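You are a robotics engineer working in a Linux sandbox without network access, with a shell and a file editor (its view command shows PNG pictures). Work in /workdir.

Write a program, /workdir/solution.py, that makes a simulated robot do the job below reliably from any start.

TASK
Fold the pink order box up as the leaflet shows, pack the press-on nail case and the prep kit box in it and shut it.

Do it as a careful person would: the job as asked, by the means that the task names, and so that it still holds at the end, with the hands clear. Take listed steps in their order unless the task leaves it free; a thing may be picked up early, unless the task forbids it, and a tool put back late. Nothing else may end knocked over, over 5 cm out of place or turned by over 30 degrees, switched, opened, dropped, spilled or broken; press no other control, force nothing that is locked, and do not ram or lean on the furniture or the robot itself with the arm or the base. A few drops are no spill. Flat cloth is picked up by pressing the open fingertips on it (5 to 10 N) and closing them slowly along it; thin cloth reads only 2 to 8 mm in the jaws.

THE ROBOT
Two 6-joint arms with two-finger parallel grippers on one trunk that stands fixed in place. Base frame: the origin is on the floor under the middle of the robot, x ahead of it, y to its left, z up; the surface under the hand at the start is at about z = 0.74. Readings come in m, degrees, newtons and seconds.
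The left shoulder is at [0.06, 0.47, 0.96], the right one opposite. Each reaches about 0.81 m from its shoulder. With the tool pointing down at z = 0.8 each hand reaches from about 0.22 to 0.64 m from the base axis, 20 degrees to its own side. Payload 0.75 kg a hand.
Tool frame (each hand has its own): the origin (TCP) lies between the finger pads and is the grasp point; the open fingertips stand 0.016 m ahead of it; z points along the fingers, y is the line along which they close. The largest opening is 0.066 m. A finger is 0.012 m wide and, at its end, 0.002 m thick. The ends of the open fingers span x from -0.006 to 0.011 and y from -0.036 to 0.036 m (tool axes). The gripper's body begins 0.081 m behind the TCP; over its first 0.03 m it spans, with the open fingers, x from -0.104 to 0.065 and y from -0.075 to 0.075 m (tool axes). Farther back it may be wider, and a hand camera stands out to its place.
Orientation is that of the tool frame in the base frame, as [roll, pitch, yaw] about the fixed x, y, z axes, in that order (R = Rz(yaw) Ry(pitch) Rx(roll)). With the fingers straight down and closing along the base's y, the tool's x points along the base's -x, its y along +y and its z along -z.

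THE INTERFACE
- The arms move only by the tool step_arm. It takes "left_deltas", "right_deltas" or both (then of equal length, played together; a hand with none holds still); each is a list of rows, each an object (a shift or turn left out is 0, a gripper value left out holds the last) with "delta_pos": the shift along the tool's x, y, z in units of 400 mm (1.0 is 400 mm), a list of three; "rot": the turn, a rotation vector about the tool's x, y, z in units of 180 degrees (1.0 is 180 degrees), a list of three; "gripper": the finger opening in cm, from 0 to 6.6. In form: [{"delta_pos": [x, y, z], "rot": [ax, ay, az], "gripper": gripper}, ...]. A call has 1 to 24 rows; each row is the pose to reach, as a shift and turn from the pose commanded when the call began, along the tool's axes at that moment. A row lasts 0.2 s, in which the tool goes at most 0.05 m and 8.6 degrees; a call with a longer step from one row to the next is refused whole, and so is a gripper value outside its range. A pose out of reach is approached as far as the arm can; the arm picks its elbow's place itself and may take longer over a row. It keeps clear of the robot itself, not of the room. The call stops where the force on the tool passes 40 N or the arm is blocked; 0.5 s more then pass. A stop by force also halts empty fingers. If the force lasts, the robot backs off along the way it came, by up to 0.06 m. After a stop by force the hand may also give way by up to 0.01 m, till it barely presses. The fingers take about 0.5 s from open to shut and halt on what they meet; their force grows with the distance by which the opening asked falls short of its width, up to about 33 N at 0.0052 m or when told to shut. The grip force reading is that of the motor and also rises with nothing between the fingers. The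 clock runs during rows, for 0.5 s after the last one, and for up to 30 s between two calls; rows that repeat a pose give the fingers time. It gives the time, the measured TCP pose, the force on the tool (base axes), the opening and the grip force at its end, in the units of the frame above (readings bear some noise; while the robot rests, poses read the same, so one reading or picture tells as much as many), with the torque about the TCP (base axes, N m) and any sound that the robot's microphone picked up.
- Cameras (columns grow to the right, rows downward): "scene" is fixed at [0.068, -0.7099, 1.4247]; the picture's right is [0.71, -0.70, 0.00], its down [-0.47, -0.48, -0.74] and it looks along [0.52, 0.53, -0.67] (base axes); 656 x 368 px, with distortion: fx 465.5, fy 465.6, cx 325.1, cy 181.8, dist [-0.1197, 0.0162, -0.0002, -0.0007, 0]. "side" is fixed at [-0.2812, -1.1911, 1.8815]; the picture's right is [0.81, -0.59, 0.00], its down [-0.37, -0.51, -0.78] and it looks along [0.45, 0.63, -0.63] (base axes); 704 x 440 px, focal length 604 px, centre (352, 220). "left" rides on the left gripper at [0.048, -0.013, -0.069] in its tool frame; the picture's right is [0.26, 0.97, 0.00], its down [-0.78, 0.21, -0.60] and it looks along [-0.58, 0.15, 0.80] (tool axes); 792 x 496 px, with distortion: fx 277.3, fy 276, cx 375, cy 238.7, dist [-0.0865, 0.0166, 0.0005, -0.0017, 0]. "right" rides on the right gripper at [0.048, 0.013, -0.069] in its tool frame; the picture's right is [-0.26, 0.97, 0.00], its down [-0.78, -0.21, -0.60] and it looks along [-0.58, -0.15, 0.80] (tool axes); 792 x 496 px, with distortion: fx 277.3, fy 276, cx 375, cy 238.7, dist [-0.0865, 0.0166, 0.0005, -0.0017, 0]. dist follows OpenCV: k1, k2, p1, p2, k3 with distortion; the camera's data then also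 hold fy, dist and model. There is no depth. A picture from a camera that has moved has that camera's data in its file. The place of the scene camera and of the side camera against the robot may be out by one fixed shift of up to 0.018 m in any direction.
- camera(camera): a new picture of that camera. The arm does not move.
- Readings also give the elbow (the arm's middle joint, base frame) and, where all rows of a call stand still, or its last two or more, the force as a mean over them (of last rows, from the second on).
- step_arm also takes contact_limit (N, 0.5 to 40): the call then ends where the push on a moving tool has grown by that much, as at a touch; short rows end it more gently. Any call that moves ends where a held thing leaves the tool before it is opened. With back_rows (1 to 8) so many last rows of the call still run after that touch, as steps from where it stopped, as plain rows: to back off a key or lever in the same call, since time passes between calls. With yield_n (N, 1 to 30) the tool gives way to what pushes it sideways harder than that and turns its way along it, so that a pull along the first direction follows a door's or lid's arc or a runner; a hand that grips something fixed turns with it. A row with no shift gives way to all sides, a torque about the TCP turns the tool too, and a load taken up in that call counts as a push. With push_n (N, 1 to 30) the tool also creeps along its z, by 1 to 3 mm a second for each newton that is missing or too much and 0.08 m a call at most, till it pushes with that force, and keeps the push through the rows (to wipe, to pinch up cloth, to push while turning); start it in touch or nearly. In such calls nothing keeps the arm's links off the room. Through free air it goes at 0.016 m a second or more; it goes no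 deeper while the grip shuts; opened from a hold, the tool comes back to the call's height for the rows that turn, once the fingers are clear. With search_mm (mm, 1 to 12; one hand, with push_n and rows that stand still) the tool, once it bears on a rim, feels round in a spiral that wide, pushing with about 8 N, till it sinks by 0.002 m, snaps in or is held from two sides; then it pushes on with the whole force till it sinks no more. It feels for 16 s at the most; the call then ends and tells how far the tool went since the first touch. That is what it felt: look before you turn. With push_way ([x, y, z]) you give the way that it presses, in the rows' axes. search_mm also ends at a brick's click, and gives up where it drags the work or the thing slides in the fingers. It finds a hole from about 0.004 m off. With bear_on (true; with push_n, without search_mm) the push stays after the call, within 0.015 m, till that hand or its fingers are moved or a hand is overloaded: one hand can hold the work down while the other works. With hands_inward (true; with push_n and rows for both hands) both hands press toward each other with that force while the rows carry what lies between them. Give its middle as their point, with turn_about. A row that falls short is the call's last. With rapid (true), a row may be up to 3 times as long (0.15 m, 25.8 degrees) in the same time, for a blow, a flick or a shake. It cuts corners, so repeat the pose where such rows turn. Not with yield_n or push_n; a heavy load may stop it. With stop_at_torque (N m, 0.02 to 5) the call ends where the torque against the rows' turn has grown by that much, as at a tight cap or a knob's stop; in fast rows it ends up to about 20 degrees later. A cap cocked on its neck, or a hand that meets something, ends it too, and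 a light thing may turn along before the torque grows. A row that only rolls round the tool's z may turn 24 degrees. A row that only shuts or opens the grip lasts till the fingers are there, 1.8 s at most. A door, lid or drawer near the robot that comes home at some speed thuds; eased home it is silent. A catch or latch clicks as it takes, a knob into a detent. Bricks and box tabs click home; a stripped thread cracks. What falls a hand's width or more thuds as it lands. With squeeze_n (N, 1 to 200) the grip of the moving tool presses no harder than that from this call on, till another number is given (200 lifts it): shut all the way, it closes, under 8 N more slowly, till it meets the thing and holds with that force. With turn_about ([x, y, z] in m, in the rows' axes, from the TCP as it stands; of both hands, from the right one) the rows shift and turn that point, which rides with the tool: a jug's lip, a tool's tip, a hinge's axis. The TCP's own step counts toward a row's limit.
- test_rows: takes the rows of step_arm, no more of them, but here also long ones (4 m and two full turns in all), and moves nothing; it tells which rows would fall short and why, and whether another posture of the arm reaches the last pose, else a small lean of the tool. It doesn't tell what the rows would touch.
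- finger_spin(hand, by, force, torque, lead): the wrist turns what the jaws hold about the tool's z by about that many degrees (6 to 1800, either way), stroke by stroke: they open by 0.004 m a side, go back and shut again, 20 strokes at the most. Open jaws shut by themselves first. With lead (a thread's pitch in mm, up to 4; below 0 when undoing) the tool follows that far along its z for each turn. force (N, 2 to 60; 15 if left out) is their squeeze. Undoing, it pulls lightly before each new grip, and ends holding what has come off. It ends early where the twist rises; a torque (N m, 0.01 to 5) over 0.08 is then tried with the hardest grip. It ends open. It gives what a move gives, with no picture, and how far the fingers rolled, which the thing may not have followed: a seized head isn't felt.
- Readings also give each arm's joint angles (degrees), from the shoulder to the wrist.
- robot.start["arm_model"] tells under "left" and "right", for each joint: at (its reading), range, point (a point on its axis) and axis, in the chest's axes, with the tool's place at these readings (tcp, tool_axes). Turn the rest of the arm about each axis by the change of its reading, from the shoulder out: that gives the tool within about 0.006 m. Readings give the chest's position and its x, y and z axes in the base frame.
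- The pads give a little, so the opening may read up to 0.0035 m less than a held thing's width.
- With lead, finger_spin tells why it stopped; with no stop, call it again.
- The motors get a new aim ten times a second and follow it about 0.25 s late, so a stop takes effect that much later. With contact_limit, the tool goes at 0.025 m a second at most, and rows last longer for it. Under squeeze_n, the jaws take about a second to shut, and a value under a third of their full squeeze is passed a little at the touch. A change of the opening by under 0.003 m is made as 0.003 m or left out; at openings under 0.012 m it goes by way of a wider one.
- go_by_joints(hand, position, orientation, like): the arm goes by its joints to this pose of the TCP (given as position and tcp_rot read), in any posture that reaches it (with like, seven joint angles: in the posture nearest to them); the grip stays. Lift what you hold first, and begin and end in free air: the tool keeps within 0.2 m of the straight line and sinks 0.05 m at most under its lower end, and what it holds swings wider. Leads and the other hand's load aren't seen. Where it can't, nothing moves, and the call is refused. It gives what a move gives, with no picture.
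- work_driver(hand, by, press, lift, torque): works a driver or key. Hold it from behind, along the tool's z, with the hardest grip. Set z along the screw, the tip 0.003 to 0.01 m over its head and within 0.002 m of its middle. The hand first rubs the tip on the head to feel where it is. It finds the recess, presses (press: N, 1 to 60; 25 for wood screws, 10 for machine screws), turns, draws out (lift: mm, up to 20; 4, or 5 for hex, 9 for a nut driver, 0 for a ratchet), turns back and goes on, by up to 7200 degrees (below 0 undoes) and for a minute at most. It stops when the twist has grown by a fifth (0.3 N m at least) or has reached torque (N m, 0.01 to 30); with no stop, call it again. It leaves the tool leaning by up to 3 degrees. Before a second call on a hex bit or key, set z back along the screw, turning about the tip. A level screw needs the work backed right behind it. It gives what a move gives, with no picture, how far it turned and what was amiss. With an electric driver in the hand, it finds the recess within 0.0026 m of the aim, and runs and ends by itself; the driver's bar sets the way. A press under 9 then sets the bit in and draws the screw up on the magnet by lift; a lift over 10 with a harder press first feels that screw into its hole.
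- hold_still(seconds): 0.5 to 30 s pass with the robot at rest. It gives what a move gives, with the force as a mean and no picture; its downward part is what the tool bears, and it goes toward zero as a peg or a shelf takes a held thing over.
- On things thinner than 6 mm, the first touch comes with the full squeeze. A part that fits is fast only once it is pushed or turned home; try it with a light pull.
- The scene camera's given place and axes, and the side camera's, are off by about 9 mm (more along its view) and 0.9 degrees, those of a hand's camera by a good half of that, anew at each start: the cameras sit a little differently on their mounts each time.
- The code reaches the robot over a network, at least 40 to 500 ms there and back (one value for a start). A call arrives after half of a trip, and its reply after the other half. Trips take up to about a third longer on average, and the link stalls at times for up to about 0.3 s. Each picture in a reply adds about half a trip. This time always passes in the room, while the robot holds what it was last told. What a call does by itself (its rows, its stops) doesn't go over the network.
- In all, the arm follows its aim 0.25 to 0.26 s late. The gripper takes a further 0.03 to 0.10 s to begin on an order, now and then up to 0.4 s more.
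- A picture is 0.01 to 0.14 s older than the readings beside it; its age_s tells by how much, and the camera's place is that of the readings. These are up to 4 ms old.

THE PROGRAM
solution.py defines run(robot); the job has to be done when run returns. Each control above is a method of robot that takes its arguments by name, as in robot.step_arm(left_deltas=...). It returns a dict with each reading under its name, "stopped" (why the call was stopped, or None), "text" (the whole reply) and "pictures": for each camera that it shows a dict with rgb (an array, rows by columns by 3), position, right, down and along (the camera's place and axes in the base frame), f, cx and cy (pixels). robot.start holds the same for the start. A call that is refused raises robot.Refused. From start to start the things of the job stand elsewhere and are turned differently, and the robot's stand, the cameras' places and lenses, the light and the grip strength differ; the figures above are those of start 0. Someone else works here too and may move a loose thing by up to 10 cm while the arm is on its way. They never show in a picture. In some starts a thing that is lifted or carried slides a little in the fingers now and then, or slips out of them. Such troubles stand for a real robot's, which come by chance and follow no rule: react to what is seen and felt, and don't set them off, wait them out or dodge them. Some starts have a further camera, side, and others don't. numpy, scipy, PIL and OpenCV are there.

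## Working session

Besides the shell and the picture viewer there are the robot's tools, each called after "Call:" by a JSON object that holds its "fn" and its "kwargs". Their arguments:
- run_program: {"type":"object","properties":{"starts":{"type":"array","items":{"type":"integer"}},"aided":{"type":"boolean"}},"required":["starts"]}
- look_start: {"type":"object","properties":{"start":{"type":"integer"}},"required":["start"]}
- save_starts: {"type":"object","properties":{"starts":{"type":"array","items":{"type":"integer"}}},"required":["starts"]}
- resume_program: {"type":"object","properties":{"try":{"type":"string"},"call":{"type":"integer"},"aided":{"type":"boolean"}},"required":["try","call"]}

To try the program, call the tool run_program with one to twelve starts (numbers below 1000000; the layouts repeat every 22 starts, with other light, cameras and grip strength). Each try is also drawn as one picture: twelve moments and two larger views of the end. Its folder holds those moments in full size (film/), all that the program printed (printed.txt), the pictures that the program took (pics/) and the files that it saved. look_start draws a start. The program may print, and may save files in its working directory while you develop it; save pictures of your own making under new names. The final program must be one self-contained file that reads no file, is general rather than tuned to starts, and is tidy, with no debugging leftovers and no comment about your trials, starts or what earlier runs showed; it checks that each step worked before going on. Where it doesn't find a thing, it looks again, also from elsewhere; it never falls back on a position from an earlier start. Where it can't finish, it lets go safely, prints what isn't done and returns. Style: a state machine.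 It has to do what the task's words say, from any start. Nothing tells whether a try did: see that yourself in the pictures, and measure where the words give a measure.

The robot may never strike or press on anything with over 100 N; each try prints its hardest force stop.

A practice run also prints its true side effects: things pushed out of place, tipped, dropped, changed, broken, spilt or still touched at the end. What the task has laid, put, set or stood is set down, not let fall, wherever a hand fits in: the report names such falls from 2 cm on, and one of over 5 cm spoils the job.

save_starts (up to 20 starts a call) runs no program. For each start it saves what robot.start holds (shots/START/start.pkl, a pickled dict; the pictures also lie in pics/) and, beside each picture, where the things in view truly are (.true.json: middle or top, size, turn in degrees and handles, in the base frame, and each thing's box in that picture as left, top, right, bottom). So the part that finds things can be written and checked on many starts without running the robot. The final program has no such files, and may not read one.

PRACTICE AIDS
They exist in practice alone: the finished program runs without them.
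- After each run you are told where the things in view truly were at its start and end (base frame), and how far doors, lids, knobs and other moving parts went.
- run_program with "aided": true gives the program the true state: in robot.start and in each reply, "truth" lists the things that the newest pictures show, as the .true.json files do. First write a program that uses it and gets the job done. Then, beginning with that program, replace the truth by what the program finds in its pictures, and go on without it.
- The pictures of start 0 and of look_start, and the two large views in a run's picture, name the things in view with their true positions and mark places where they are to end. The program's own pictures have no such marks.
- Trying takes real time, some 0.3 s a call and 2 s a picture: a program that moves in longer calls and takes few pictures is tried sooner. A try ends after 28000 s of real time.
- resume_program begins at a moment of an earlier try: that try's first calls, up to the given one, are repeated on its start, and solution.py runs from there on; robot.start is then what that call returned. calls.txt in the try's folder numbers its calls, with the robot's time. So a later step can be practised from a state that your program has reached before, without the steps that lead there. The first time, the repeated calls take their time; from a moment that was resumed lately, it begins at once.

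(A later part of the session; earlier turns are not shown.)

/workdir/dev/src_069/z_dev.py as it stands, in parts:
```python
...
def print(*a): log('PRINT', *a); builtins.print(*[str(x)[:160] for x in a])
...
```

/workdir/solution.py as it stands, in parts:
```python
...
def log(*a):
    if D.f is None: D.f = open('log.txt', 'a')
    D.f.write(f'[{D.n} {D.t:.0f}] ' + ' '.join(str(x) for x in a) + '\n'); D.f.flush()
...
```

Call:
{"fn": "resume_program", "kwargs": {"try": "069_start318", "call": 275, "aided": true}}

```text
start 318: the program ran to its end; ended at 1201 s after 166 calls; force stops 0; side effects: order nails was dropped, not set down; order kit was dropped, not set down; press-on nail case was let fall 8 cm into its place; prep kit box was let fall 7 cm into its place; picture: runs/076_start318/film.png
truly, at the start (base frame, m): pink order box middle [0.344, -0.152, 0.741], turned -89.0 degrees; press-on nail case middle [0.287, 0.14, 0.754], turned -87.0 degrees; pink order box inside top [0.346, -0.152, 0.743], turned -89.0 degrees; prep kit box middle [0.361, 0.14, 0.754], turned -95.0 degrees; order board middle [0.325, 0.14, 0.743], turned -90.0 degrees; pink order box right side middle [0.346, -0.267, 0.741], turned to -0.0 degrees (shut 90.0, open 0.0); pink order box left side middle [0.342, -0.037, 0.741], turned to -0.0 degrees (shut 90.0, open 0.0); pink order box back wall middle [0.439, -0.151, 0.741], turned to -0.0 degrees (shut 90.0, open 0.0); pink order box right back ear middle [0.438, -0.266, 0.741], turned to 0.0 degrees (shut 90.0, open 0.0); pink order box left front ear middle [0.25, -0.039, 0.741], turned to -0.0 degrees (shut 90.0, open 0.0); pink order box front wall middle [0.249, -0.154, 0.741], turned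 to -0.0 degrees (shut 90.0, open 0.0); pink order box left back ear middle [0.435, -0.036, 0.741], turned to 0.0 degrees (shut 90.0, open 0.0); pink order box right front ear middle [0.253, -0.269, 0.741], turned to -0.0 degrees (shut 90.0, open 0.0); pink order box wall top middle [0.217, -0.154, 0.741], turned to -0.0 degrees (shut 90.0, open 0.0); pink order box lid middle [0.529, -0.149, 0.741], turned to -0.0 degrees (shut 90.0, open 0.0); pink order box right lid wing middle [0.534, -0.252, 0.741], turned to 0.0 degrees (shut 90.0, open 0.0)
truly, at the end (base frame, m): pink order box middle [0.305, -0.118, 0.741], turned 179.0 degrees; press-on nail case middle [0.318, -0.112, 0.751], turned 176.0 degrees; pink order box inside top [0.305, -0.12, 0.743], turned 179.0 degrees; prep kit box middle [0.304, -0.155, 0.759], turned 176.0 degrees; pink order box wall top middle [0.306, -0.054, 0.799], turned to 87.4 degrees (shut 90.0, open 0.0); pink order box front wall middle [0.306, -0.051, 0.77], turned to 89.5 degrees (shut 90.0, open 0.0); pink order box lid flap middle [0.305, -0.063, 0.776], turned to 88.1 degrees (shut 90.0, open 0.0); pink order box inner wall middle [0.305, -0.058, 0.771], turned to 91.9 degrees (shut 90.0, open 0.0); pink order box back wall middle [0.304, -0.186, 0.77], turned to 87.8 degrees (shut 90.0, open 0.0); pink order box left back ear middle [0.361, -0.182, 0.77], turned to 89.5 degrees (shut 90.0, open 0.0); pink order box right back ear middle [0.247, -0.181, 0.77], turned to 89.5 degrees (shut 90.0, open 0.0); pink order box lid middle [0.305, -0.125, 0.799], turned to 91.6 degrees (shut 90.0, open 0.0); order board middle [0.327, 0.155, 0.743], turned -90.0 degrees; pink order box left lid wing middle [0.385, -0.123, 0.778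], turned to 93.9 degrees (shut 90.0, open 0.0); pink order box right lid wing middle [0.224, -0.121, 0.778], turned to 94.6 degrees (shut 90.0, open 0.0); pink order box right side middle [0.218, -0.117, 0.77], turned to 90.0 degrees (shut 90.0, open 0.0)
truly, parts that move: pink order box right side turns from 90 (shut) to 0 (open) degrees: -0 at the start, -0 to 90 on the way, 90 at the end; pink order box left side turns from 90 (shut) to 0 (open) degrees: -0 at the start, -0 to 89.8 on the way, 89.6 at the end; pink order box back wall turns from 90 (shut) to 0 (open) degrees: -0 at the start, -0 to 90.5 on the way, 87.8 at the end; pink order box right back ear turns from 90 (shut) to 0 (open) degrees: 0 at the start, 0 to 90.1 on the way, 89.5 at the end; pink order box left front ear turns from 90 (shut) to 0 (open) degrees: -0 at the start, -0 to 90 on the way, 89.6 at the end; pink order box front wall turns from 90 (shut) to 0 (open) degrees: -0 at the start, -0 to 90.4 on the way, 89.5 at the end; pink order box left back ear turns from 90 (shut) to 0 (open) degrees: 0 at the start, 0 to 90.1 on the way, 89.5 at the end; pink order box right front ear turns from 90 (shut) to 0 (open) degrees: -0 at the start, -0 to 90 on the way, 89.6 at the end
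Setback while trying to pack the nail case and the prep kit box: SAB drop
Setback while trying to pack the nail case and the prep kit box: SAB drop
Setback while trying to pack the nail case and the prep kit box: SAB drop
Setback while trying to pack the nail case and the prep kit box: SAB drop
The box is folded, packed and shut.
```

```bash
cd /workdir; cut -c1-150 runs/076_start318/log.txt | grep -v -e STEP -e SETBACK -e LOOK | head -60
```

```text
[280 824] FIND nail case (285.8 341.5 3.0) true (283.7 342.4 3.8)
[282 826] FIND nail case (285.8 341.5 3.0) true (283.7 342.4 3.8)
[287 839] SAB drop nail case 35.0 {'centre': [0.31, 0.026, 0.778], 'yaw': -89.0, 'tilt': 30}
[287 839] PRINT Setback while trying to pack the nail case and the prep kit box: SAB drop
[300 871] FIND nail case (312.4 36.6 0.3) true (311.1 31.8 1.8)
[302 874] FIND nail case (313.9 40.7 1.9) true (311.1 31.8 1.8)
[304 878] FIND nail case (312.8 36.7 2.1) true (311.1 31.8 1.8)
[309 890] SAB drop nail case 15.0 {'centre': [0.311, 0.002, 0.751], 'yaw': -95.0, 'tilt': 0}
[309 890] PRINT Setback while trying to pack the nail case and the prep kit box: SAB drop
[322 921] FIND nail case (313.5 7.9 -4.0) true (312.4 7.8 -4.2)
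[324 926] FIND prep kit box (358.9 344.4 -6.0) true (357.7 342.5 -4.2)
[326 928] FIND prep kit box (359.7 342.8 175.0) true (357.7 342.5 -4.2)
[331 941] SAB drop prep kit box 45.0 {'centre': [0.338, 0.035, 0.786], 'yaw': -89.0, 'tilt': 27}
[331 941] PRINT Setback while trying to pack the nail case and the prep kit box: SAB drop
[344 973] FIND nail case (313.6 8.9 -4.0) true (312.4 7.8 -4.2)
[346 976] FIND prep kit box (339.9 58.8 1.9) true (338.9 41.2 1.8)
[348 978] FIND prep kit box (339.5 66.1 1.9) true (338.9 41.2 1.8)
[350 982] FIND prep kit box (339.9 58.8 1.9) true (338.9 41.2 1.8)
[355 993] SAB drop prep kit box 25.0 {'centre': [0.344, -0.01, 0.762], 'yaw': -94.0, 'tilt': 36}
[355 993] PRINT Setback while trying to pack the nail case and the prep kit box: SAB drop
[368 1024] FIND nail case (313.6 8.9 -4.0) true (312.4 8.8 -3.2)
[370 1027] FIND prep kit box (345.0 -1.9 -4.0) true (345.6 -3.7 -3.2)
[430 1171] FIND board (322.1 342.3 0.0) true (321.7 343.0 0.8)
[436 1187] FIND board (327.9 162.5 -179.0) true (326.2 161.0 0.8)
[441 1200] PRINT The box is folded, packed and shut.
[441 1200] END (305.0 -118.0 -91.0) fw=90 wt=87 iw=92 bw=88 lid=92 f=88 ls=90 rs=90 lfe=90 rfe=90 lbe=90 rbe=90 lw=94 rw=95 real 402
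```

```bash
cd /workdir; python3 - <<'EOF'
import glob,re,numpy as np
out={'nail':[], 'prep':[]}
for f in sorted(glob.glob('runs/06[5-9]*/log.txt')):
    box=None
    for l in open(f):
        m=re.search(r'LOOK true \(([-\d.]+) ([-\d.]+) ([-\d.]+)\).*err \(([-\d.]+) ([-\d.]+)',l)
        if m: box=[float(x) for x in m.groups()]
        m=re.search(r'FIND (nail|prep)\D+\(([-\d.]+) ([-\d.]+) ([-\d.]+)\) true',l)
        if m and box and 'None' not in l:
            u,v=float(m[2])-box[0]-box[3],float(m[3])-box[1]-box[4]
            if abs(u)<60 and abs(v)<80: out[m[1]].append((round(u),round(v)))
for k,v in out.items():
    a=np.array(v); print(k,len(a),a.min(0),a.max(0),a.mean(0).round(1))
EOF
```

```text
nail 89 [-19  -4] [ 1 28] [-14.3   5. ]
prep 41 [28  1] [37 32] [34.  12.5]
```

```bash
cd /workdir; sed -n 1,94p src/a_model.py; cat src/d_arms.py
```

```text
"""Fold the pink order box, pack the nail case and the prep kit in it, and shut it.

Lengths are in mm, angles in degrees (joint angles in radians), forces in N.
Poses are 4 x 4 matrices. The table frame is the robot's base frame, moved up to the table top.
The box frame lies under the middle of the box's floor: u toward the lid, v to the left, z up.
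"""
import copy
import re
from collections import Counter, namedtuple
from enum import Enum

import cv2
import numpy as np
from scipy.optimize import least_squares
from scipy.spatial.transform import Rotation

LEFT, RIGHT = 1, -1
NAME = {LEFT: "left", RIGHT: "right"}
TABLE_TOP = np.array([0.0, 0.0, 740.0])
X, Y, Z = np.eye(3)


class Setback(Exception):
    """A step did not go as planned; it may be tried again after a new look."""


class GiveUp(Exception):
    """The job cannot be finished."""


# ---------------------------------------------------------------- geometry

def sin(angle):
    return np.sin(np.radians(angle))


def cos(angle):
    return np.cos(np.radians(angle))


def wrap(angle, period=360):
    return (angle + period / 2) % period - period / 2


def unit(vector):
    vector = np.asarray(vector, float)
    return vector / (np.linalg.norm(vector, axis=-1, keepdims=True) + 1e-12)


def rotation(vector):
    return cv2.Rodrigues(np.array(vector, float))[0]


def rotvec(matrix):
    return Rotation.from_matrix(matrix).as_rotvec()


def about(axis, angle):
    return rotation(axis * np.radians(angle))


def pose(turn=np.eye(3), place=(0, 0, 0)):
    result = np.eye(4)
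    result[:3, :3], result[:3, 3] = turn, place
    return result


def shift(x=0.0, y=0.0, z=0.0):
    return pose(place=(x, y, z))


def flat_pose(x, y, yaw):
    return pose(about(Z, yaw), (x, y, 0))


def yaw_of(frame):
    return np.degrees(np.arctan2(frame[1, 0], frame[0, 0]))


def pivot(turn, centre):
    return pose(turn, centre - turn @ centre)


def inverse(frame):
    return pose(frame[:3, :3].T, -frame[:3, :3].T @ frame[:3, 3])


def apply(frame, points):
    return np.asarray(points, float) @ frame[:3, :3].T + frame[:3, 3]


def between(first, last, part):
    turn = first[:3, :3] @ rotation(rotvec(first[:3, :3].T @ last[:3, :3]) * part)
    return pose(turn, first[:3, 3] + (last - first)[:3, 3] * part)


# ---------------------------------------------------------------- the arms

FINGERTIP = np.array([3.5, 0.0, 16.0])      # midway between the fingertips, in the tool frame
WRIST = 200                                 # how far the wrist's centre lies behind the TCP
EASY_REACH = 590                            # of the wrist's centre from the shoulder
FINGERS_DOWN = np.diag([-1.0, 1.0, -1.0])
WIDE_OPEN, FULL_SQUEEZE = 66, 200
NO_FORCE = np.zeros(3)
JOINTS = [0, 1, 3, 4, 5, 6]                 # the third joint of the readings never turns
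STIFFNESS = np.array([200, 265, 240, 50, 140, 10]) * 1000.0     # N mm per radian
FRICTION = np.radians([0.18, 1.08, 0.53, 0.15, 0.3, 0.15])      # how far a joint trails its aim
DROOP = np.radians([0, -0.52, 0.08, 0, 0, 0])
LEEWAY = np.radians([0.08, 0.35, 0.2, 0, 0.1, 0])               # how far the last two may be adapted

# An arm's errors: joint zeros (6), sag (3), tool place (3), camera tilt (3), base tilt (3), base place (3).
USUAL_ERRORS = np.r_[np.zeros(6), np.radians([0.2, -0.7, -0.4]), np.zeros(12)]
ERROR_SPREAD = np.r_[np.radians([0.7, 0.7, 0.9, 1.2, 1.5, 3, 0.4, 0.7, 0.4]), 1.5, 1.5, 2,
                     np.radians([0.4] * 3 + [0.25] * 3), 2, 2, 2]


def tip(point, turn, finger=0.0):
    """The tool pose that puts a fingertip, so far along the tool's y from the middle, on the point."""
    return pose(turn, np.asarray(point, float) - turn @ (FINGERTIP + finger * Y))


def pressing(tool, force):
    return tool, -force * Z


def lean(hand, tilt, spin, heading=0):
    """Fingers down and tilted toward the other arm; the jaws close across that way at spin 0, along it at 90."""
    return about(Z, heading - 90 * hand) @ about(Y, -tilt) @ FINGERS_DOWN @ about(Z, -hand * spin)


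def tool_axes(fingers, camera_side):
    z = unit(fingers)
    x = unit(camera_side - z * (camera_side @ z))
    return np.column_stack([x, np.cross(z, x), z])


class Arm:
    """One arm: where its hand really is, and what to command so that it gets where it should."""

    def __init__(self, start, hand):
        self.name = NAME[hand]
        model = start["arm_model"][self.name]
        chest = pose(np.array(start["chest axes"]).T, np.array(start["chest position"]) * 1000 - TABLE_TOP)
        self.zero, self.limits = (np.radians(np.array(model[key])[JOINTS]) for key in ("at", "range"))
        self.limits += [0.02, -0.02]
        self.limits[2, 0] = 0.3         # a straighter elbow cannot be steered
        self.centres = apply(chest, np.array([model["point"][joint] for joint in JOINTS]) * 1000)
        self.axes = unit(np.array([model["axis"][joint] for joint in JOINTS]) @ chest[:3, :3].T)
        self.tool = chest @ pose(Rotation.from_matrix(np.array(model["tool_axes"]).T).as_matrix(),
                                 np.array(model["tcp"]) * 1000)
        self.errors, self.friction, self.droop = USUAL_ERRORS, FRICTION, DROOP
        self.read(start)
        self.mount = inverse(self.reading) @ View(start["pictures"][self.name]).camera
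        self.command = self.wanted = self.reading
        self.grip = WIDE_OPEN
        self.planned, self.force, self.windup, self.trend = self.joints, NO_FORCE, np.zeros(6), np.zeros(6)

    def chain(self, joints):
        """The tool's pose by the maker's model, and the joints' axes and centres."""
        frame, axes, centres = np.eye(4), [], []
        for axis, centre, angle in zip(self.axes, self.centres, joints - self.zero):
            axes.append(frame[:3, :3] @ axis)
            centres.append(apply(frame, centre))
            frame = frame @ pivot(rotation(axis * angle), centre)
        return frame @ self.tool, np.array(axes), np.array(centres)

    def jacobian(self, joints, point=np.zeros(3)):
        tool, axes, centres = self.chain(joints)
        return np.vstack([np.cross(axes, apply(tool, point) - centres).T, axes.T])

    def read(self, reply):
        """Take in a reply; the joint angles are sharpened by the finer reading of the tool's pose."""
        turn = Rotation.from_euler("xyz", reply[self.name + "_tcp_rot"], degrees=True).as_matrix()
        self.reading = pose(turn, np.array(reply[self.name + "_position"]) * 1000 - TABLE_TOP)
        self.opening = reply[self.name + "_gripper_width"] * 1000
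        joints = np.radians(np.array(reply[self.name + "_joint angles"])[JOINTS])
        weights = np.array([10, 10, 10, 1500, 1500, 1500])
        slopes = np.vstack([self.jacobian(joints) * weights[:, None], 1000 * np.eye(6)])
        misses = np.r_[offset(self.chain(joints)[0], self.reading) * weights, np.zeros(6)]
        self.joints = joints + np.linalg.lstsq(slopes, misses, rcond=None)[0]

    def actual(self, joints, errors=None):
        """The true pose of the tool at these joint readings."""
        errors = self.errors if errors is None else errors
        tool, axes, centres = self.chain(joints)
        levers = [(centres[4] - centres[1]) / 400, (centres[4] - centres[2]) / 300, tool[:3, 2]]
        sag = np.zeros(6)
        sag[[1, 2, 4]] = errors[6:9] * np.cross(levers, axes[[1, 2, 4]])[:, 2]
        base = shift(*errors[18:21]) @ pivot(rotation(errors[15:18]), centres[1])
        return base @ self.chain(joints + errors[:6] + sag)[0] @ shift(*errors[9:12])

    def camera(self, joints, errors=None):
        errors = self.errors if errors is None else errors
        return self.actual(joints, errors) @ pivot(rotation(errors[12:15]), FINGERTIP) @ self.mount

    def solve(self, goal, joints):
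        for _ in range(40):
            miss = offset(self.actual(joints), goal) * [1, 1, 1, 500, 500, 500]
            if np.abs(miss).max() < 0.03:
                break
            slopes = self.jacobian(joints) * np.array([1, 1, 1, 500, 500, 500])[:, None]
            step = slopes.T @ np.linalg.solve(slopes @ slopes.T + 5 * np.eye(6), miss)
            joints = joints + step * min(1, 0.3 / np.abs(step).max())
        return joints, np.abs(miss).max()

    def allowed(self, joints, miss):
        if miss > 2 or (joints != np.clip(joints, *self.limits.T)).any():
            raise Setback(f"the {self.name} arm cannot reach its place")
        return joints

    def eased(self, tool):
        """The pose, leaned about the fingertips toward the shoulder as far as it takes to reach it with ease."""
        for _ in range(20):
            away = apply(tool, -WRIST * Z) - self.centres[1]
            if np.linalg.norm(away) > EASY_REACH:
                tool = pivot(about(unit(np.cross(tool[:3, 2], away)), 2), apply(tool, FINGERTIP)) @ tool
        return tool

    def posture(self, goal):
        """Joint angles for a pose far from the present one."""
        hanging = pose(FINGERS_DOWN, apply(goal, -WRIST * Z) - WRIST * Z)
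        joints, miss = self.solve(goal, self.solve(hanging, self.zero)[0])
        return self.allowed(wrap(joints, 2 * np.pi), miss)

    def aim(self, goal, force):
        """The command under which the soft joints settle at the goal while the fingertip pushes with this force."""
        joints = self.allowed(*self.solve(goal, self.planned))
        windup = self.jacobian(joints, FINGERTIP)[:3].T @ force / STIFFNESS
        self.trend = np.clip(self.trend + (joints + windup - self.planned - self.windup) / np.radians(0.08), -1, 1)
        self.planned, self.windup, self.force = joints, windup, force
        self.wanted = self.chain(joints + windup + self.trend * self.friction + self.droop)[0]
        return self.wanted

    def adapt(self, before):
        """After a move through free air, adapt friction and droop to how far each joint fell short."""
        telling = (np.abs(self.trend) > 0.99) & ((self.joints - before) * self.trend > np.radians(0.1))
        short = np.clip((self.planned - self.joints) * telling, -0.02, 0.02) / 4
        self.friction = np.clip(self.friction + short * self.trend, FRICTION - LEEWAY, FRICTION + LEEWAY)
        self.droop = np.clip(self.droop + short, DROOP - LEEWAY, DROOP + LEEWAY)

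    def forget_plan(self):
        self.planned = np.clip(self.joints, *(self.limits + [0.01, -0.01]).T)
        self.force, self.windup, self.wanted = NO_FORCE, np.zeros(6), self.command
        self.trend = np.clip(-self.droop / self.friction, -1, 1)

    def goal(self):
        return self.actual(self.planned)

    def hand(self):
        return self.actual(self.joints)


class Rig:
    """Both arms and the cameras."""

    def __init__(self, robot):
        self.robot = robot
        self.arms = {hand: Arm(robot.start, hand) for hand in NAME}
        self.heard = ""

    def take_in(self, reply):
        for arm in self.arms.values():
            arm.read(reply)
        self.heard += str(reply.get("heard") or "")

    def wait(self, seconds):
        self.take_in(self.robot.hold_still(seconds=seconds))

    def view(self, hand, slack=(1.5, 0.4)):
        arm = self.arms[hand]
        picture = self.robot.camera(camera=arm.name)["pictures"][arm.name]
        return View(picture, slack).moved(arm.camera(arm.joints))

    def move(self, paths, grips=None, pace=25, rest=1, squeeze=None, carrying=False):
        """Play a list of poses, or of (pose, force) pairs, for each hand given; pace is in mm per row."""
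        steps = {hand: self.subdivide(self.arms[hand], path, pace) for hand, path in paths.items()}
        rows = [{hand: self.arms[hand].command for hand in paths}]
        try:
            for index in range(max(map(len, steps.values())) + rest):
                row = {hand: self.arms[hand].aim(*own[min(index, len(own) - 1)]) for hand, own in steps.items()}
                rows += self.bridge(rows[-1], row)
        except Setback:
            for hand in paths:
                self.arms[hand].forget_plan()
            raise
        grips = {hand: grip for hand, grip in (grips or {}).items() if grip is not None}
        for hand, grip in grips.items():
            self.arms[hand].grip = grip
        self.send(rows[1:], grips, {} if squeeze is None else {"squeeze_n": squeeze}, carrying)

    @staticmethod
    def subdivide(arm, path, pace):
        steps = [(arm.goal(), arm.force)]
        for waypoint in path:
            start, first_force = steps[-1]
            end, last_force = waypoint if isinstance(waypoint, tuple) else (waypoint, NO_FORCE)
            length, angle = apart(start, end)
            count = int(max(length / pace, angle / 6, np.linalg.norm(last_force - first_force) / 4) * 0.999) + 1
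            steps += [(between(start, end, part), first_force + (last_force - first_force) * part)
                      for part in np.arange(1, count + 1) / count]
        return steps[1:]

    @staticmethod
    def bridge(first, last):
        """Rows that lead from one row to another in steps that the robot accepts."""
        count = int(max(np.max(np.divide(apart(first[hand], last[hand]), (47, 8.2))) for hand in last)) + 1
        return [{hand: between(first[hand], last[hand], part) for hand in last}
                for part in np.arange(1, count + 1) / count]

    def send(self, rows, grips, options, carrying):
        interruptions = 0
        while rows:
            call = {NAME[hand] + "_deltas": [self.delta(hand, row[hand], grips.get(hand)) for row in rows[:24]]
                    for hand in rows[0]}
            reply = self.robot.step_arm(**call, **options)
            self.take_in(reply)
            if any("out of reach" in key for key in reply):
                self.resume_control()
                raise Setback("an arm fell short of its place")
            if not reply["stopped"]:
                for hand, command in rows[:24][-1].items():
                    self.arms[hand].command = command
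                rows = rows[24:]
                continue

            # A stop sets the commands of both arms to where they stand.
            for arm in self.arms.values():
                arm.command = arm.reading
            interruptions += 1
            stop = re.search(r"row (\d+).*held thing", reply["stopped"])
            if carrying or not stop or interruptions > 4:
                for arm in self.arms.values():
                    arm.forget_plan()
                raise Setback(reply["stopped"])
            still = {hand: arm.wanted for hand, arm in self.arms.items()}
            rows = [{**still, **row} for row in rows[int(stop.group(1)) - 1:]]
            rows[:1] = self.bridge({hand: arm.command for hand, arm in self.arms.items()}, rows[0])

    def resume_control(self):
        """Command each arm outright to where it stands, when it is not known what it was last told."""
        for arm in self.arms.values():
            arm.command = arm.reading
            try:
                self.take_in(self.robot.go_by_joints(
                    hand=arm.name, position=((arm.command[:3, 3] + TABLE_TOP) / 1000).tolist(),
                    orientation=Rotation.from_matrix(arm.command[:3, :3]).as_euler("xyz", degrees=True).tolist(),
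                    like=np.insert(np.degrees(arm.joints), 2, 0).tolist()))
            except self.robot.Refused as reason:
                print(f"The {arm.name} arm goes on from its reading: {reason}")
            arm.forget_plan()

    def delta(self, hand, command, grip):
        step = inverse(self.arms[hand].command) @ command
        row = {"delta_pos": (step[:3, 3] / 400).tolist(), "rot": (rotvec(step[:3, :3]) / np.pi).tolist()}
        return row if grip is None else {**row, "gripper": float(grip) / 10}

    def travel(self, goals, height, grips):
        """Lift each hand to its height(hand), swing it over by its joints and lower it to its goal."""
        def raised(hand, tool):
            return self.arms[hand].eased(shift(z=max(height(hand) - apply(tool, FINGERTIP)[2], 0)) @ tool)

        bearing = {hand: self.arms[hand].goal() for hand in goals if self.arms[hand].force.any()}
        if bearing:     # jaws that open down there would drag the card along
            self.move({hand: [tool, raised(hand, tool)] for hand, tool in bearing.items()}, rest=0)
        paths = {}
        for hand, goal in goals.items():
            arm = self.arms[hand]
            if apply(goal, FINGERTIP)[2] - abs(goal[2, 1]) * grips[hand] / 2 < -3:
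                raise Setback(f"the {arm.name} hand would meet the table")
            first = arm.allowed(*arm.solve(raised(hand, arm.goal()), arm.planned))
            last = arm.posture(raised(hand, goal))
            length, angle = apart(arm.actual(first), arm.actual(last))
            count = int(max(length / 38, angle / 7.5, np.degrees(np.abs(last - first).max()) / 10)) + 2
            paths[hand] = [raised(hand, arm.actual(joints)) for joints in np.linspace(first, last, count)]
            paths[hand] += [between(paths[hand][-1], arm.eased(goal), part) for part in (0.6, 0.85, 1)]
        before = {hand: self.arms[hand].joints for hand in goals}
        self.move(paths, grips, pace=42, rest=2)
        for hand in goals:
            self.arms[hand].adapt(before[hand])

    def press(self, touches, force, height, opening=0, doubt=9):
        """Set the fingers down at these poses with this force; return the poses where they came to bear."""
        above = {hand: shift(z=20) @ tool for hand, tool in touches.items()}
        self.travel(above, height, dict.fromkeys(touches, opening))
        self.move({hand: [tool, pressing(tool, force)] for hand, tool in touches.items()}, pace=8)
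        for _ in range(4):
            misses = {hand: (self.arms[hand].hand() - tool)[2, 3] for hand, tool in touches.items()}
            if max(map(abs, misses.values())) > doubt:
                raise Setback("the fingers do not bear where they should")
            if max(map(abs, misses.values())) < 2.5:
                break
            touches = {hand: shift(z=misses[hand]) @ tool for hand, tool in touches.items()}
            self.move({hand: [pressing(tool, force)] for hand, tool in touches.items()})
        return touches


class Calibration:
    """Learns the arms' errors from hand camera pictures of the flat blank."""

    def __init__(self, rig):
        self.rig = rig
        self.mounts = {hand: [] for hand in NAME}
        self.sightings = []
        self.lay = 0            # counts the places where the blank has lain

    def count(self, hand):
        return sum(sighting[0] == hand for sighting in self.sightings)

    def sight(self, hand, blank):
        """Take one more picture into account, and return the blank where it now seems to lie."""
        arm, known = self.rig.arms[hand], self.count(hand) >= 2
        view = self.rig.view(hand, (10, 3))
        mount, clarity = camera_mount(view, arm.mount, arm.opening)
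        if clarity > 0.6:
            self.mounts[hand].append(mount[:3, 3])
            arm.mount = pose(mount[:3, :3], np.median(self.mounts[hand], 0))
        view = view.moved(arm.camera(arm.joints))
        fit = resect(view, blank)
        if fit is None:
            return blank
        camera = inverse(blank.place) @ fit.views[0].camera
        if apart(view.camera @ inverse(camera), blank.place)[0] > (20 if known else 70):
            self.lay += 1
        doubt = np.linalg.inv(fit.certainty[-6:, -6:] + 1e-6 * np.eye(6)) + np.diag([0.5 ** 2] * 3 + [0.002 ** 2] * 3)
        self.sightings.append((hand, arm.joints, camera, np.linalg.inv(np.linalg.cholesky(doubt)), self.lay))
        return blank.changed(place=self.adjust()[self.lay])

    def adjust(self):
        """Fit the errors of both arms, and the places where the blank has lain, to all sightings."""
        arms, lays = self.rig.arms, {}
        for hand, joints, camera, _, lay in self.sightings:
            guess = arms[hand].camera(joints) @ inverse(camera)
            lays[lay] = *guess[:2, 3], yaw_of(guess)

        def unpack(values):
            errors = dict(zip(arms, USUAL_ERRORS + values[:42].reshape(2, 21) * ERROR_SPREAD))
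            return errors, {lay: flat_pose(*row) for lay, row in zip(lays, values[42:].reshape(-1, 3))}

        def misses(values):
            errors, places = unpack(values)
            return np.concatenate([values[:42]] + [
                weights @ offset(places[lay] @ camera, arms[hand].camera(joints, errors[hand]))
                for hand, joints, camera, weights, lay in self.sightings])

        start = [(arm.errors - USUAL_ERRORS) / ERROR_SPREAD for arm in arms.values()] + list(lays.values())
        errors, places = unpack(least_squares(misses, np.concatenate(start), method="lm", max_nfev=200).x)
        for hand, arm in arms.items():
            arm.errors = errors[hand]
        return places
```

```bash
cd /workdir; python3 - <<'EOF'
import glob,re,numpy as np
for f in sorted(glob.glob('runs/06[5-9]*/log.txt')):
    box=None; o=[]
    for l in open(f):
        m=re.search(r'LOOK true \(([-\d.]+) ([-\d.]+) ([-\d.]+)\).*err \(([-\d.]+) ([-\d.]+)',l)
        if m: box=[float(x) for x in m.groups()]
        m=re.search(r'FIND (nail|prep)\D+\(([-\d.]+) ([-\d.]+) ([-\d.]+)\) true',l)
        if m and box and 'None' not in l:
            u,v=float(m[2])-box[0]-box[3],float(m[3])-box[1]-box[4]
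            if abs(u)<60 and abs(v)<80: o.append((m[1][0],round(u),round(v)))
    if any(k=='n' and u>-10 or k=='p' and u<31 or abs(v)>22 for k,u,v in o): print(f[5:-8],o)
EOF
```

```text
065_start109 [('n', -14, 3), ('n', -14, 3), ('n', -18, 2), ('p', 28, 2)]
065_start110 [('n', 1, 27), ('n', 0, 28), ('n', 1, 27), ('n', -14, -2), ('n', -17, -4), ('p', 31, 1)]
066_start100 [('n', -14, 3), ('n', -14, 5), ('p', 35, 24)]
066_start104 [('n', -14, 5), ('n', -15, 8), ('p', 34, 25)]
066_start220 [('n', -16, 2), ('n', -16, 5), ('p', 34, 25)]
066_start224 [('n', -15, 4), ('n', -15, 6), ('p', 33, 23)]
066_start226 [('n', -14, 6), ('n', -14, 8), ('p', 34, 26)]
066_start231 [('n', -15, 2), ('n', -15, 6), ('p', 35, 25)]
066_start233 [('n', -15, 4), ('n', -19, 8), ('p', 30, 25)]
066_start239 [('n', -16, 4), ('n', -15, 8), ('p', 34, 24)]
066_start7 [('n', -15, 4), ('n', -15, 7), ('p', 33, 25)]
067_start236 [('n', -15, 4), ('n', -8, 9), ('p', 37, 28)]
067_start251 [('n', -15, 4), ('n', -5, 7), ('p', 33, 32)]
```

```bash
cd /workdir; for r in 067_start251 067_start236 065_start110; do grep -e FIND -e PRINT -e "STEP PACK" runs/$r/log.txt | tail -16 | cut -c1-140; echo; done; python3 - <<'EOF'
import glob,re,numpy as np
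for f in sorted(glob.glob('runs/06[89]*/log.txt')):
    box=None; o=[]
    for l in open(f):
        m=re.search(r'LOOK true \(([-\d.]+) ([-\d.]+) ([-\d.]+)\).*err \(([-\d.]+) ([-\d.]+)',l)
        if m: box=[float(x) for x in m.groups()]
        m=re.search(r'FIND (nail|prep)\D+\(([-\d.]+) ([-\d.]+) ([-\d.]+)\) true',l)
        if m and box and 'None' not in l:
            u,v=float(m[2])-box[0]-box[3],float(m[3])-box[1]-box[4]
            if abs(u)<60 and abs(v)<80: o.append((m[1][0],round(u),round(v)))
    print(f[5:-8],o)
EOF
```

```text
[284 849] STEP PACK 1 real 957
[289 865] FIND nail case (276.9 339.6 3.0) true (272.4 339.4 3.4)
[291 868] FIND nail case (275.9 339.6 3.0) true (272.4 339.4 3.4)
[297 883] STEP PACK 2 real 984
[299 886] FIND nail case (300.8 1.2 0.0) true (299.0 1.6 0.4)
[299 886] STEP PACK 3 real 987
[301 890] FIND prep kit box (349.1 340.2 174.0) true (346.4 340.0 -4.6)
[303 893] FIND prep kit box (349.0 339.2 -6.0) true (346.4 340.0 -4.6)
[309 908] STEP PACK 4 real 1008
[311 911] FIND nail case (310.7 5.0 3.0) true (308.9 5.7 3.4)
[311 911] STEP PACK 5 real 1011
[313 913] FIND prep kit box (348.9 29.3 0.0) true (349.7 29.0 0.4)
[313 913] STEP PACK 6 real 1014
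[373 1059] FIND board (313.2 340.2 180.0) true (310.4 339.7 0.4)
[380 1078] FIND board (320.8 66.5 0.0) true (319.5 66.8 0.4)
[385 1091] PRINT The box is folded, packed and shut.

[303 837] STEP PACK 4 real 917
[305 840] FIND nail case (308.9 10.8 5.0) true (305.6 10.3 3.7)
[305 840] STEP PACK 5 real 919
[307 842] FIND prep kit box (353.6 29.8 -178.0) true (353.7 29.1 1.7)
[307 842] STEP PACK 6 real 921
[312 860] PRINT Setback while trying to shut the lid: the left hand holds 0.0 mm
[339 922] PRINT Setback while trying to shut the lid: stopped in row 2 (right hand): the force on the tool passed its limit at 54 N (the rea
[354 960] PRINT Setback while trying to shut the lid: stopped in row 7 (right hand): the force on the tool passed its limit at 50 N (the rea
[371 1001] PRINT Setback while trying to shut the lid: stopped in row 2 (right hand): the force on the tool passed its limit at 52 N (the re
[386 1040] PRINT Setback while trying to shut the lid: stopped in row 7 (right hand): the force on the tool passed its limit at 40 N (the re
[392 1050] PRINT Setback while trying to shut the lid: the box cannot be made out
[416 1108] PRINT Setback while trying to shut the lid: stopped in row 2 (right hand): the force on the tool passed its limit at 56 N (the re
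[443 1174] PRINT Setback while trying to shut the lid: stopped in row 2 (right hand): the force on the tool passed its limit at 43 N (the re
[466 1233] PRINT Setback while trying to shut the lid: stopped in row 23 (right hand): the force on the tool passed its limit at 45 N (the r
[473 1244] PRINT Setback while trying to shut the lid: the box cannot be made out
[486 1276] PRINT Stopped: too many tries. Not done: shut the lid; press the lid home; slide the board back

[338 981] FIND nail case (317.6 23.7 -1.0) true (314.9 23.6 -1.7)
[344 995] STEP PACK 3 real 1112
[346 998] FIND nail case (302.6 -5.8 -2.0) true (300.5 -6.2 -2.7)
[346 998] STEP PACK 4 real 1114
[348 1002] FIND prep kit box (460.7 337.9 173.0) true (462.6 332.9 -7.7)
[350 1004] FIND prep kit box (461.5 335.3 173.0) true (462.6 332.9 -7.7)
[353 1015] PRINT Setback while trying to pack the nail case and the prep kit box: the left arm cannot reach its place
[370 1036] PRINT Setback while backing off: the left arm cannot reach its place
[370 1036] STEP PACK 5 real 1150
[379 1063] FIND nail case (301.5 -7.3 -2.0) true (299.5 -8.2 -2.7)
[379 1063] STEP PACK 6 real 1168
[381 1065] FIND prep kit box (349.7 -2.4 177.0) true (349.5 -4.8 -2.7)
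[381 1065] STEP PACK 7 real 1170
[510 1379] FIND board (423.1 338.7 -2.0) true (426.6 334.3 -1.7)
[517 1398] FIND board (428.5 58.4 -1.0) true (429.2 55.2 -1.7)
[522 1411] PRINT The box is folded, packed and shut.

069_start312 [('n', -13, 5), ('n', -15, 5), ('p', 36, 4)]
069_start313 [('n', -14, 4), ('n', -15, 4), ('p', 33, 8)]
069_start314 [('n', -14, 5), ('n', -15, 4), ('p', 33, 7)]
069_start315 [('n', -14, 4), ('n', -14, 4), ('p', 34, 8)]
069_start316 [('n', -18, 4), ('n', -18, 4), ('p', 34, 8)]
069_start317 [('n', -16, 3), ('n', -16, 3), ('p', 36, 7)]
069_start318 [('n', -13, 4), ('n', -15, 4), ('p', 34, 8)]
069_start319 [('n', -14, 5), ('n', -14, 5), ('p', 33, 9)]
069_start320 [('n', -15, 8), ('n', -16, 8), ('p', 33, 8)]
069_start321 [('n', -16, 2), ('n', -17, 2), ('p', 34, 7)]
069_start4021 [('n', -15, 4), ('n', -15, 4), ('p', 35, 8)]
069_start7777 [('n', -13, 4), ('n', -13, 4), ('p', 34, 4)]
```

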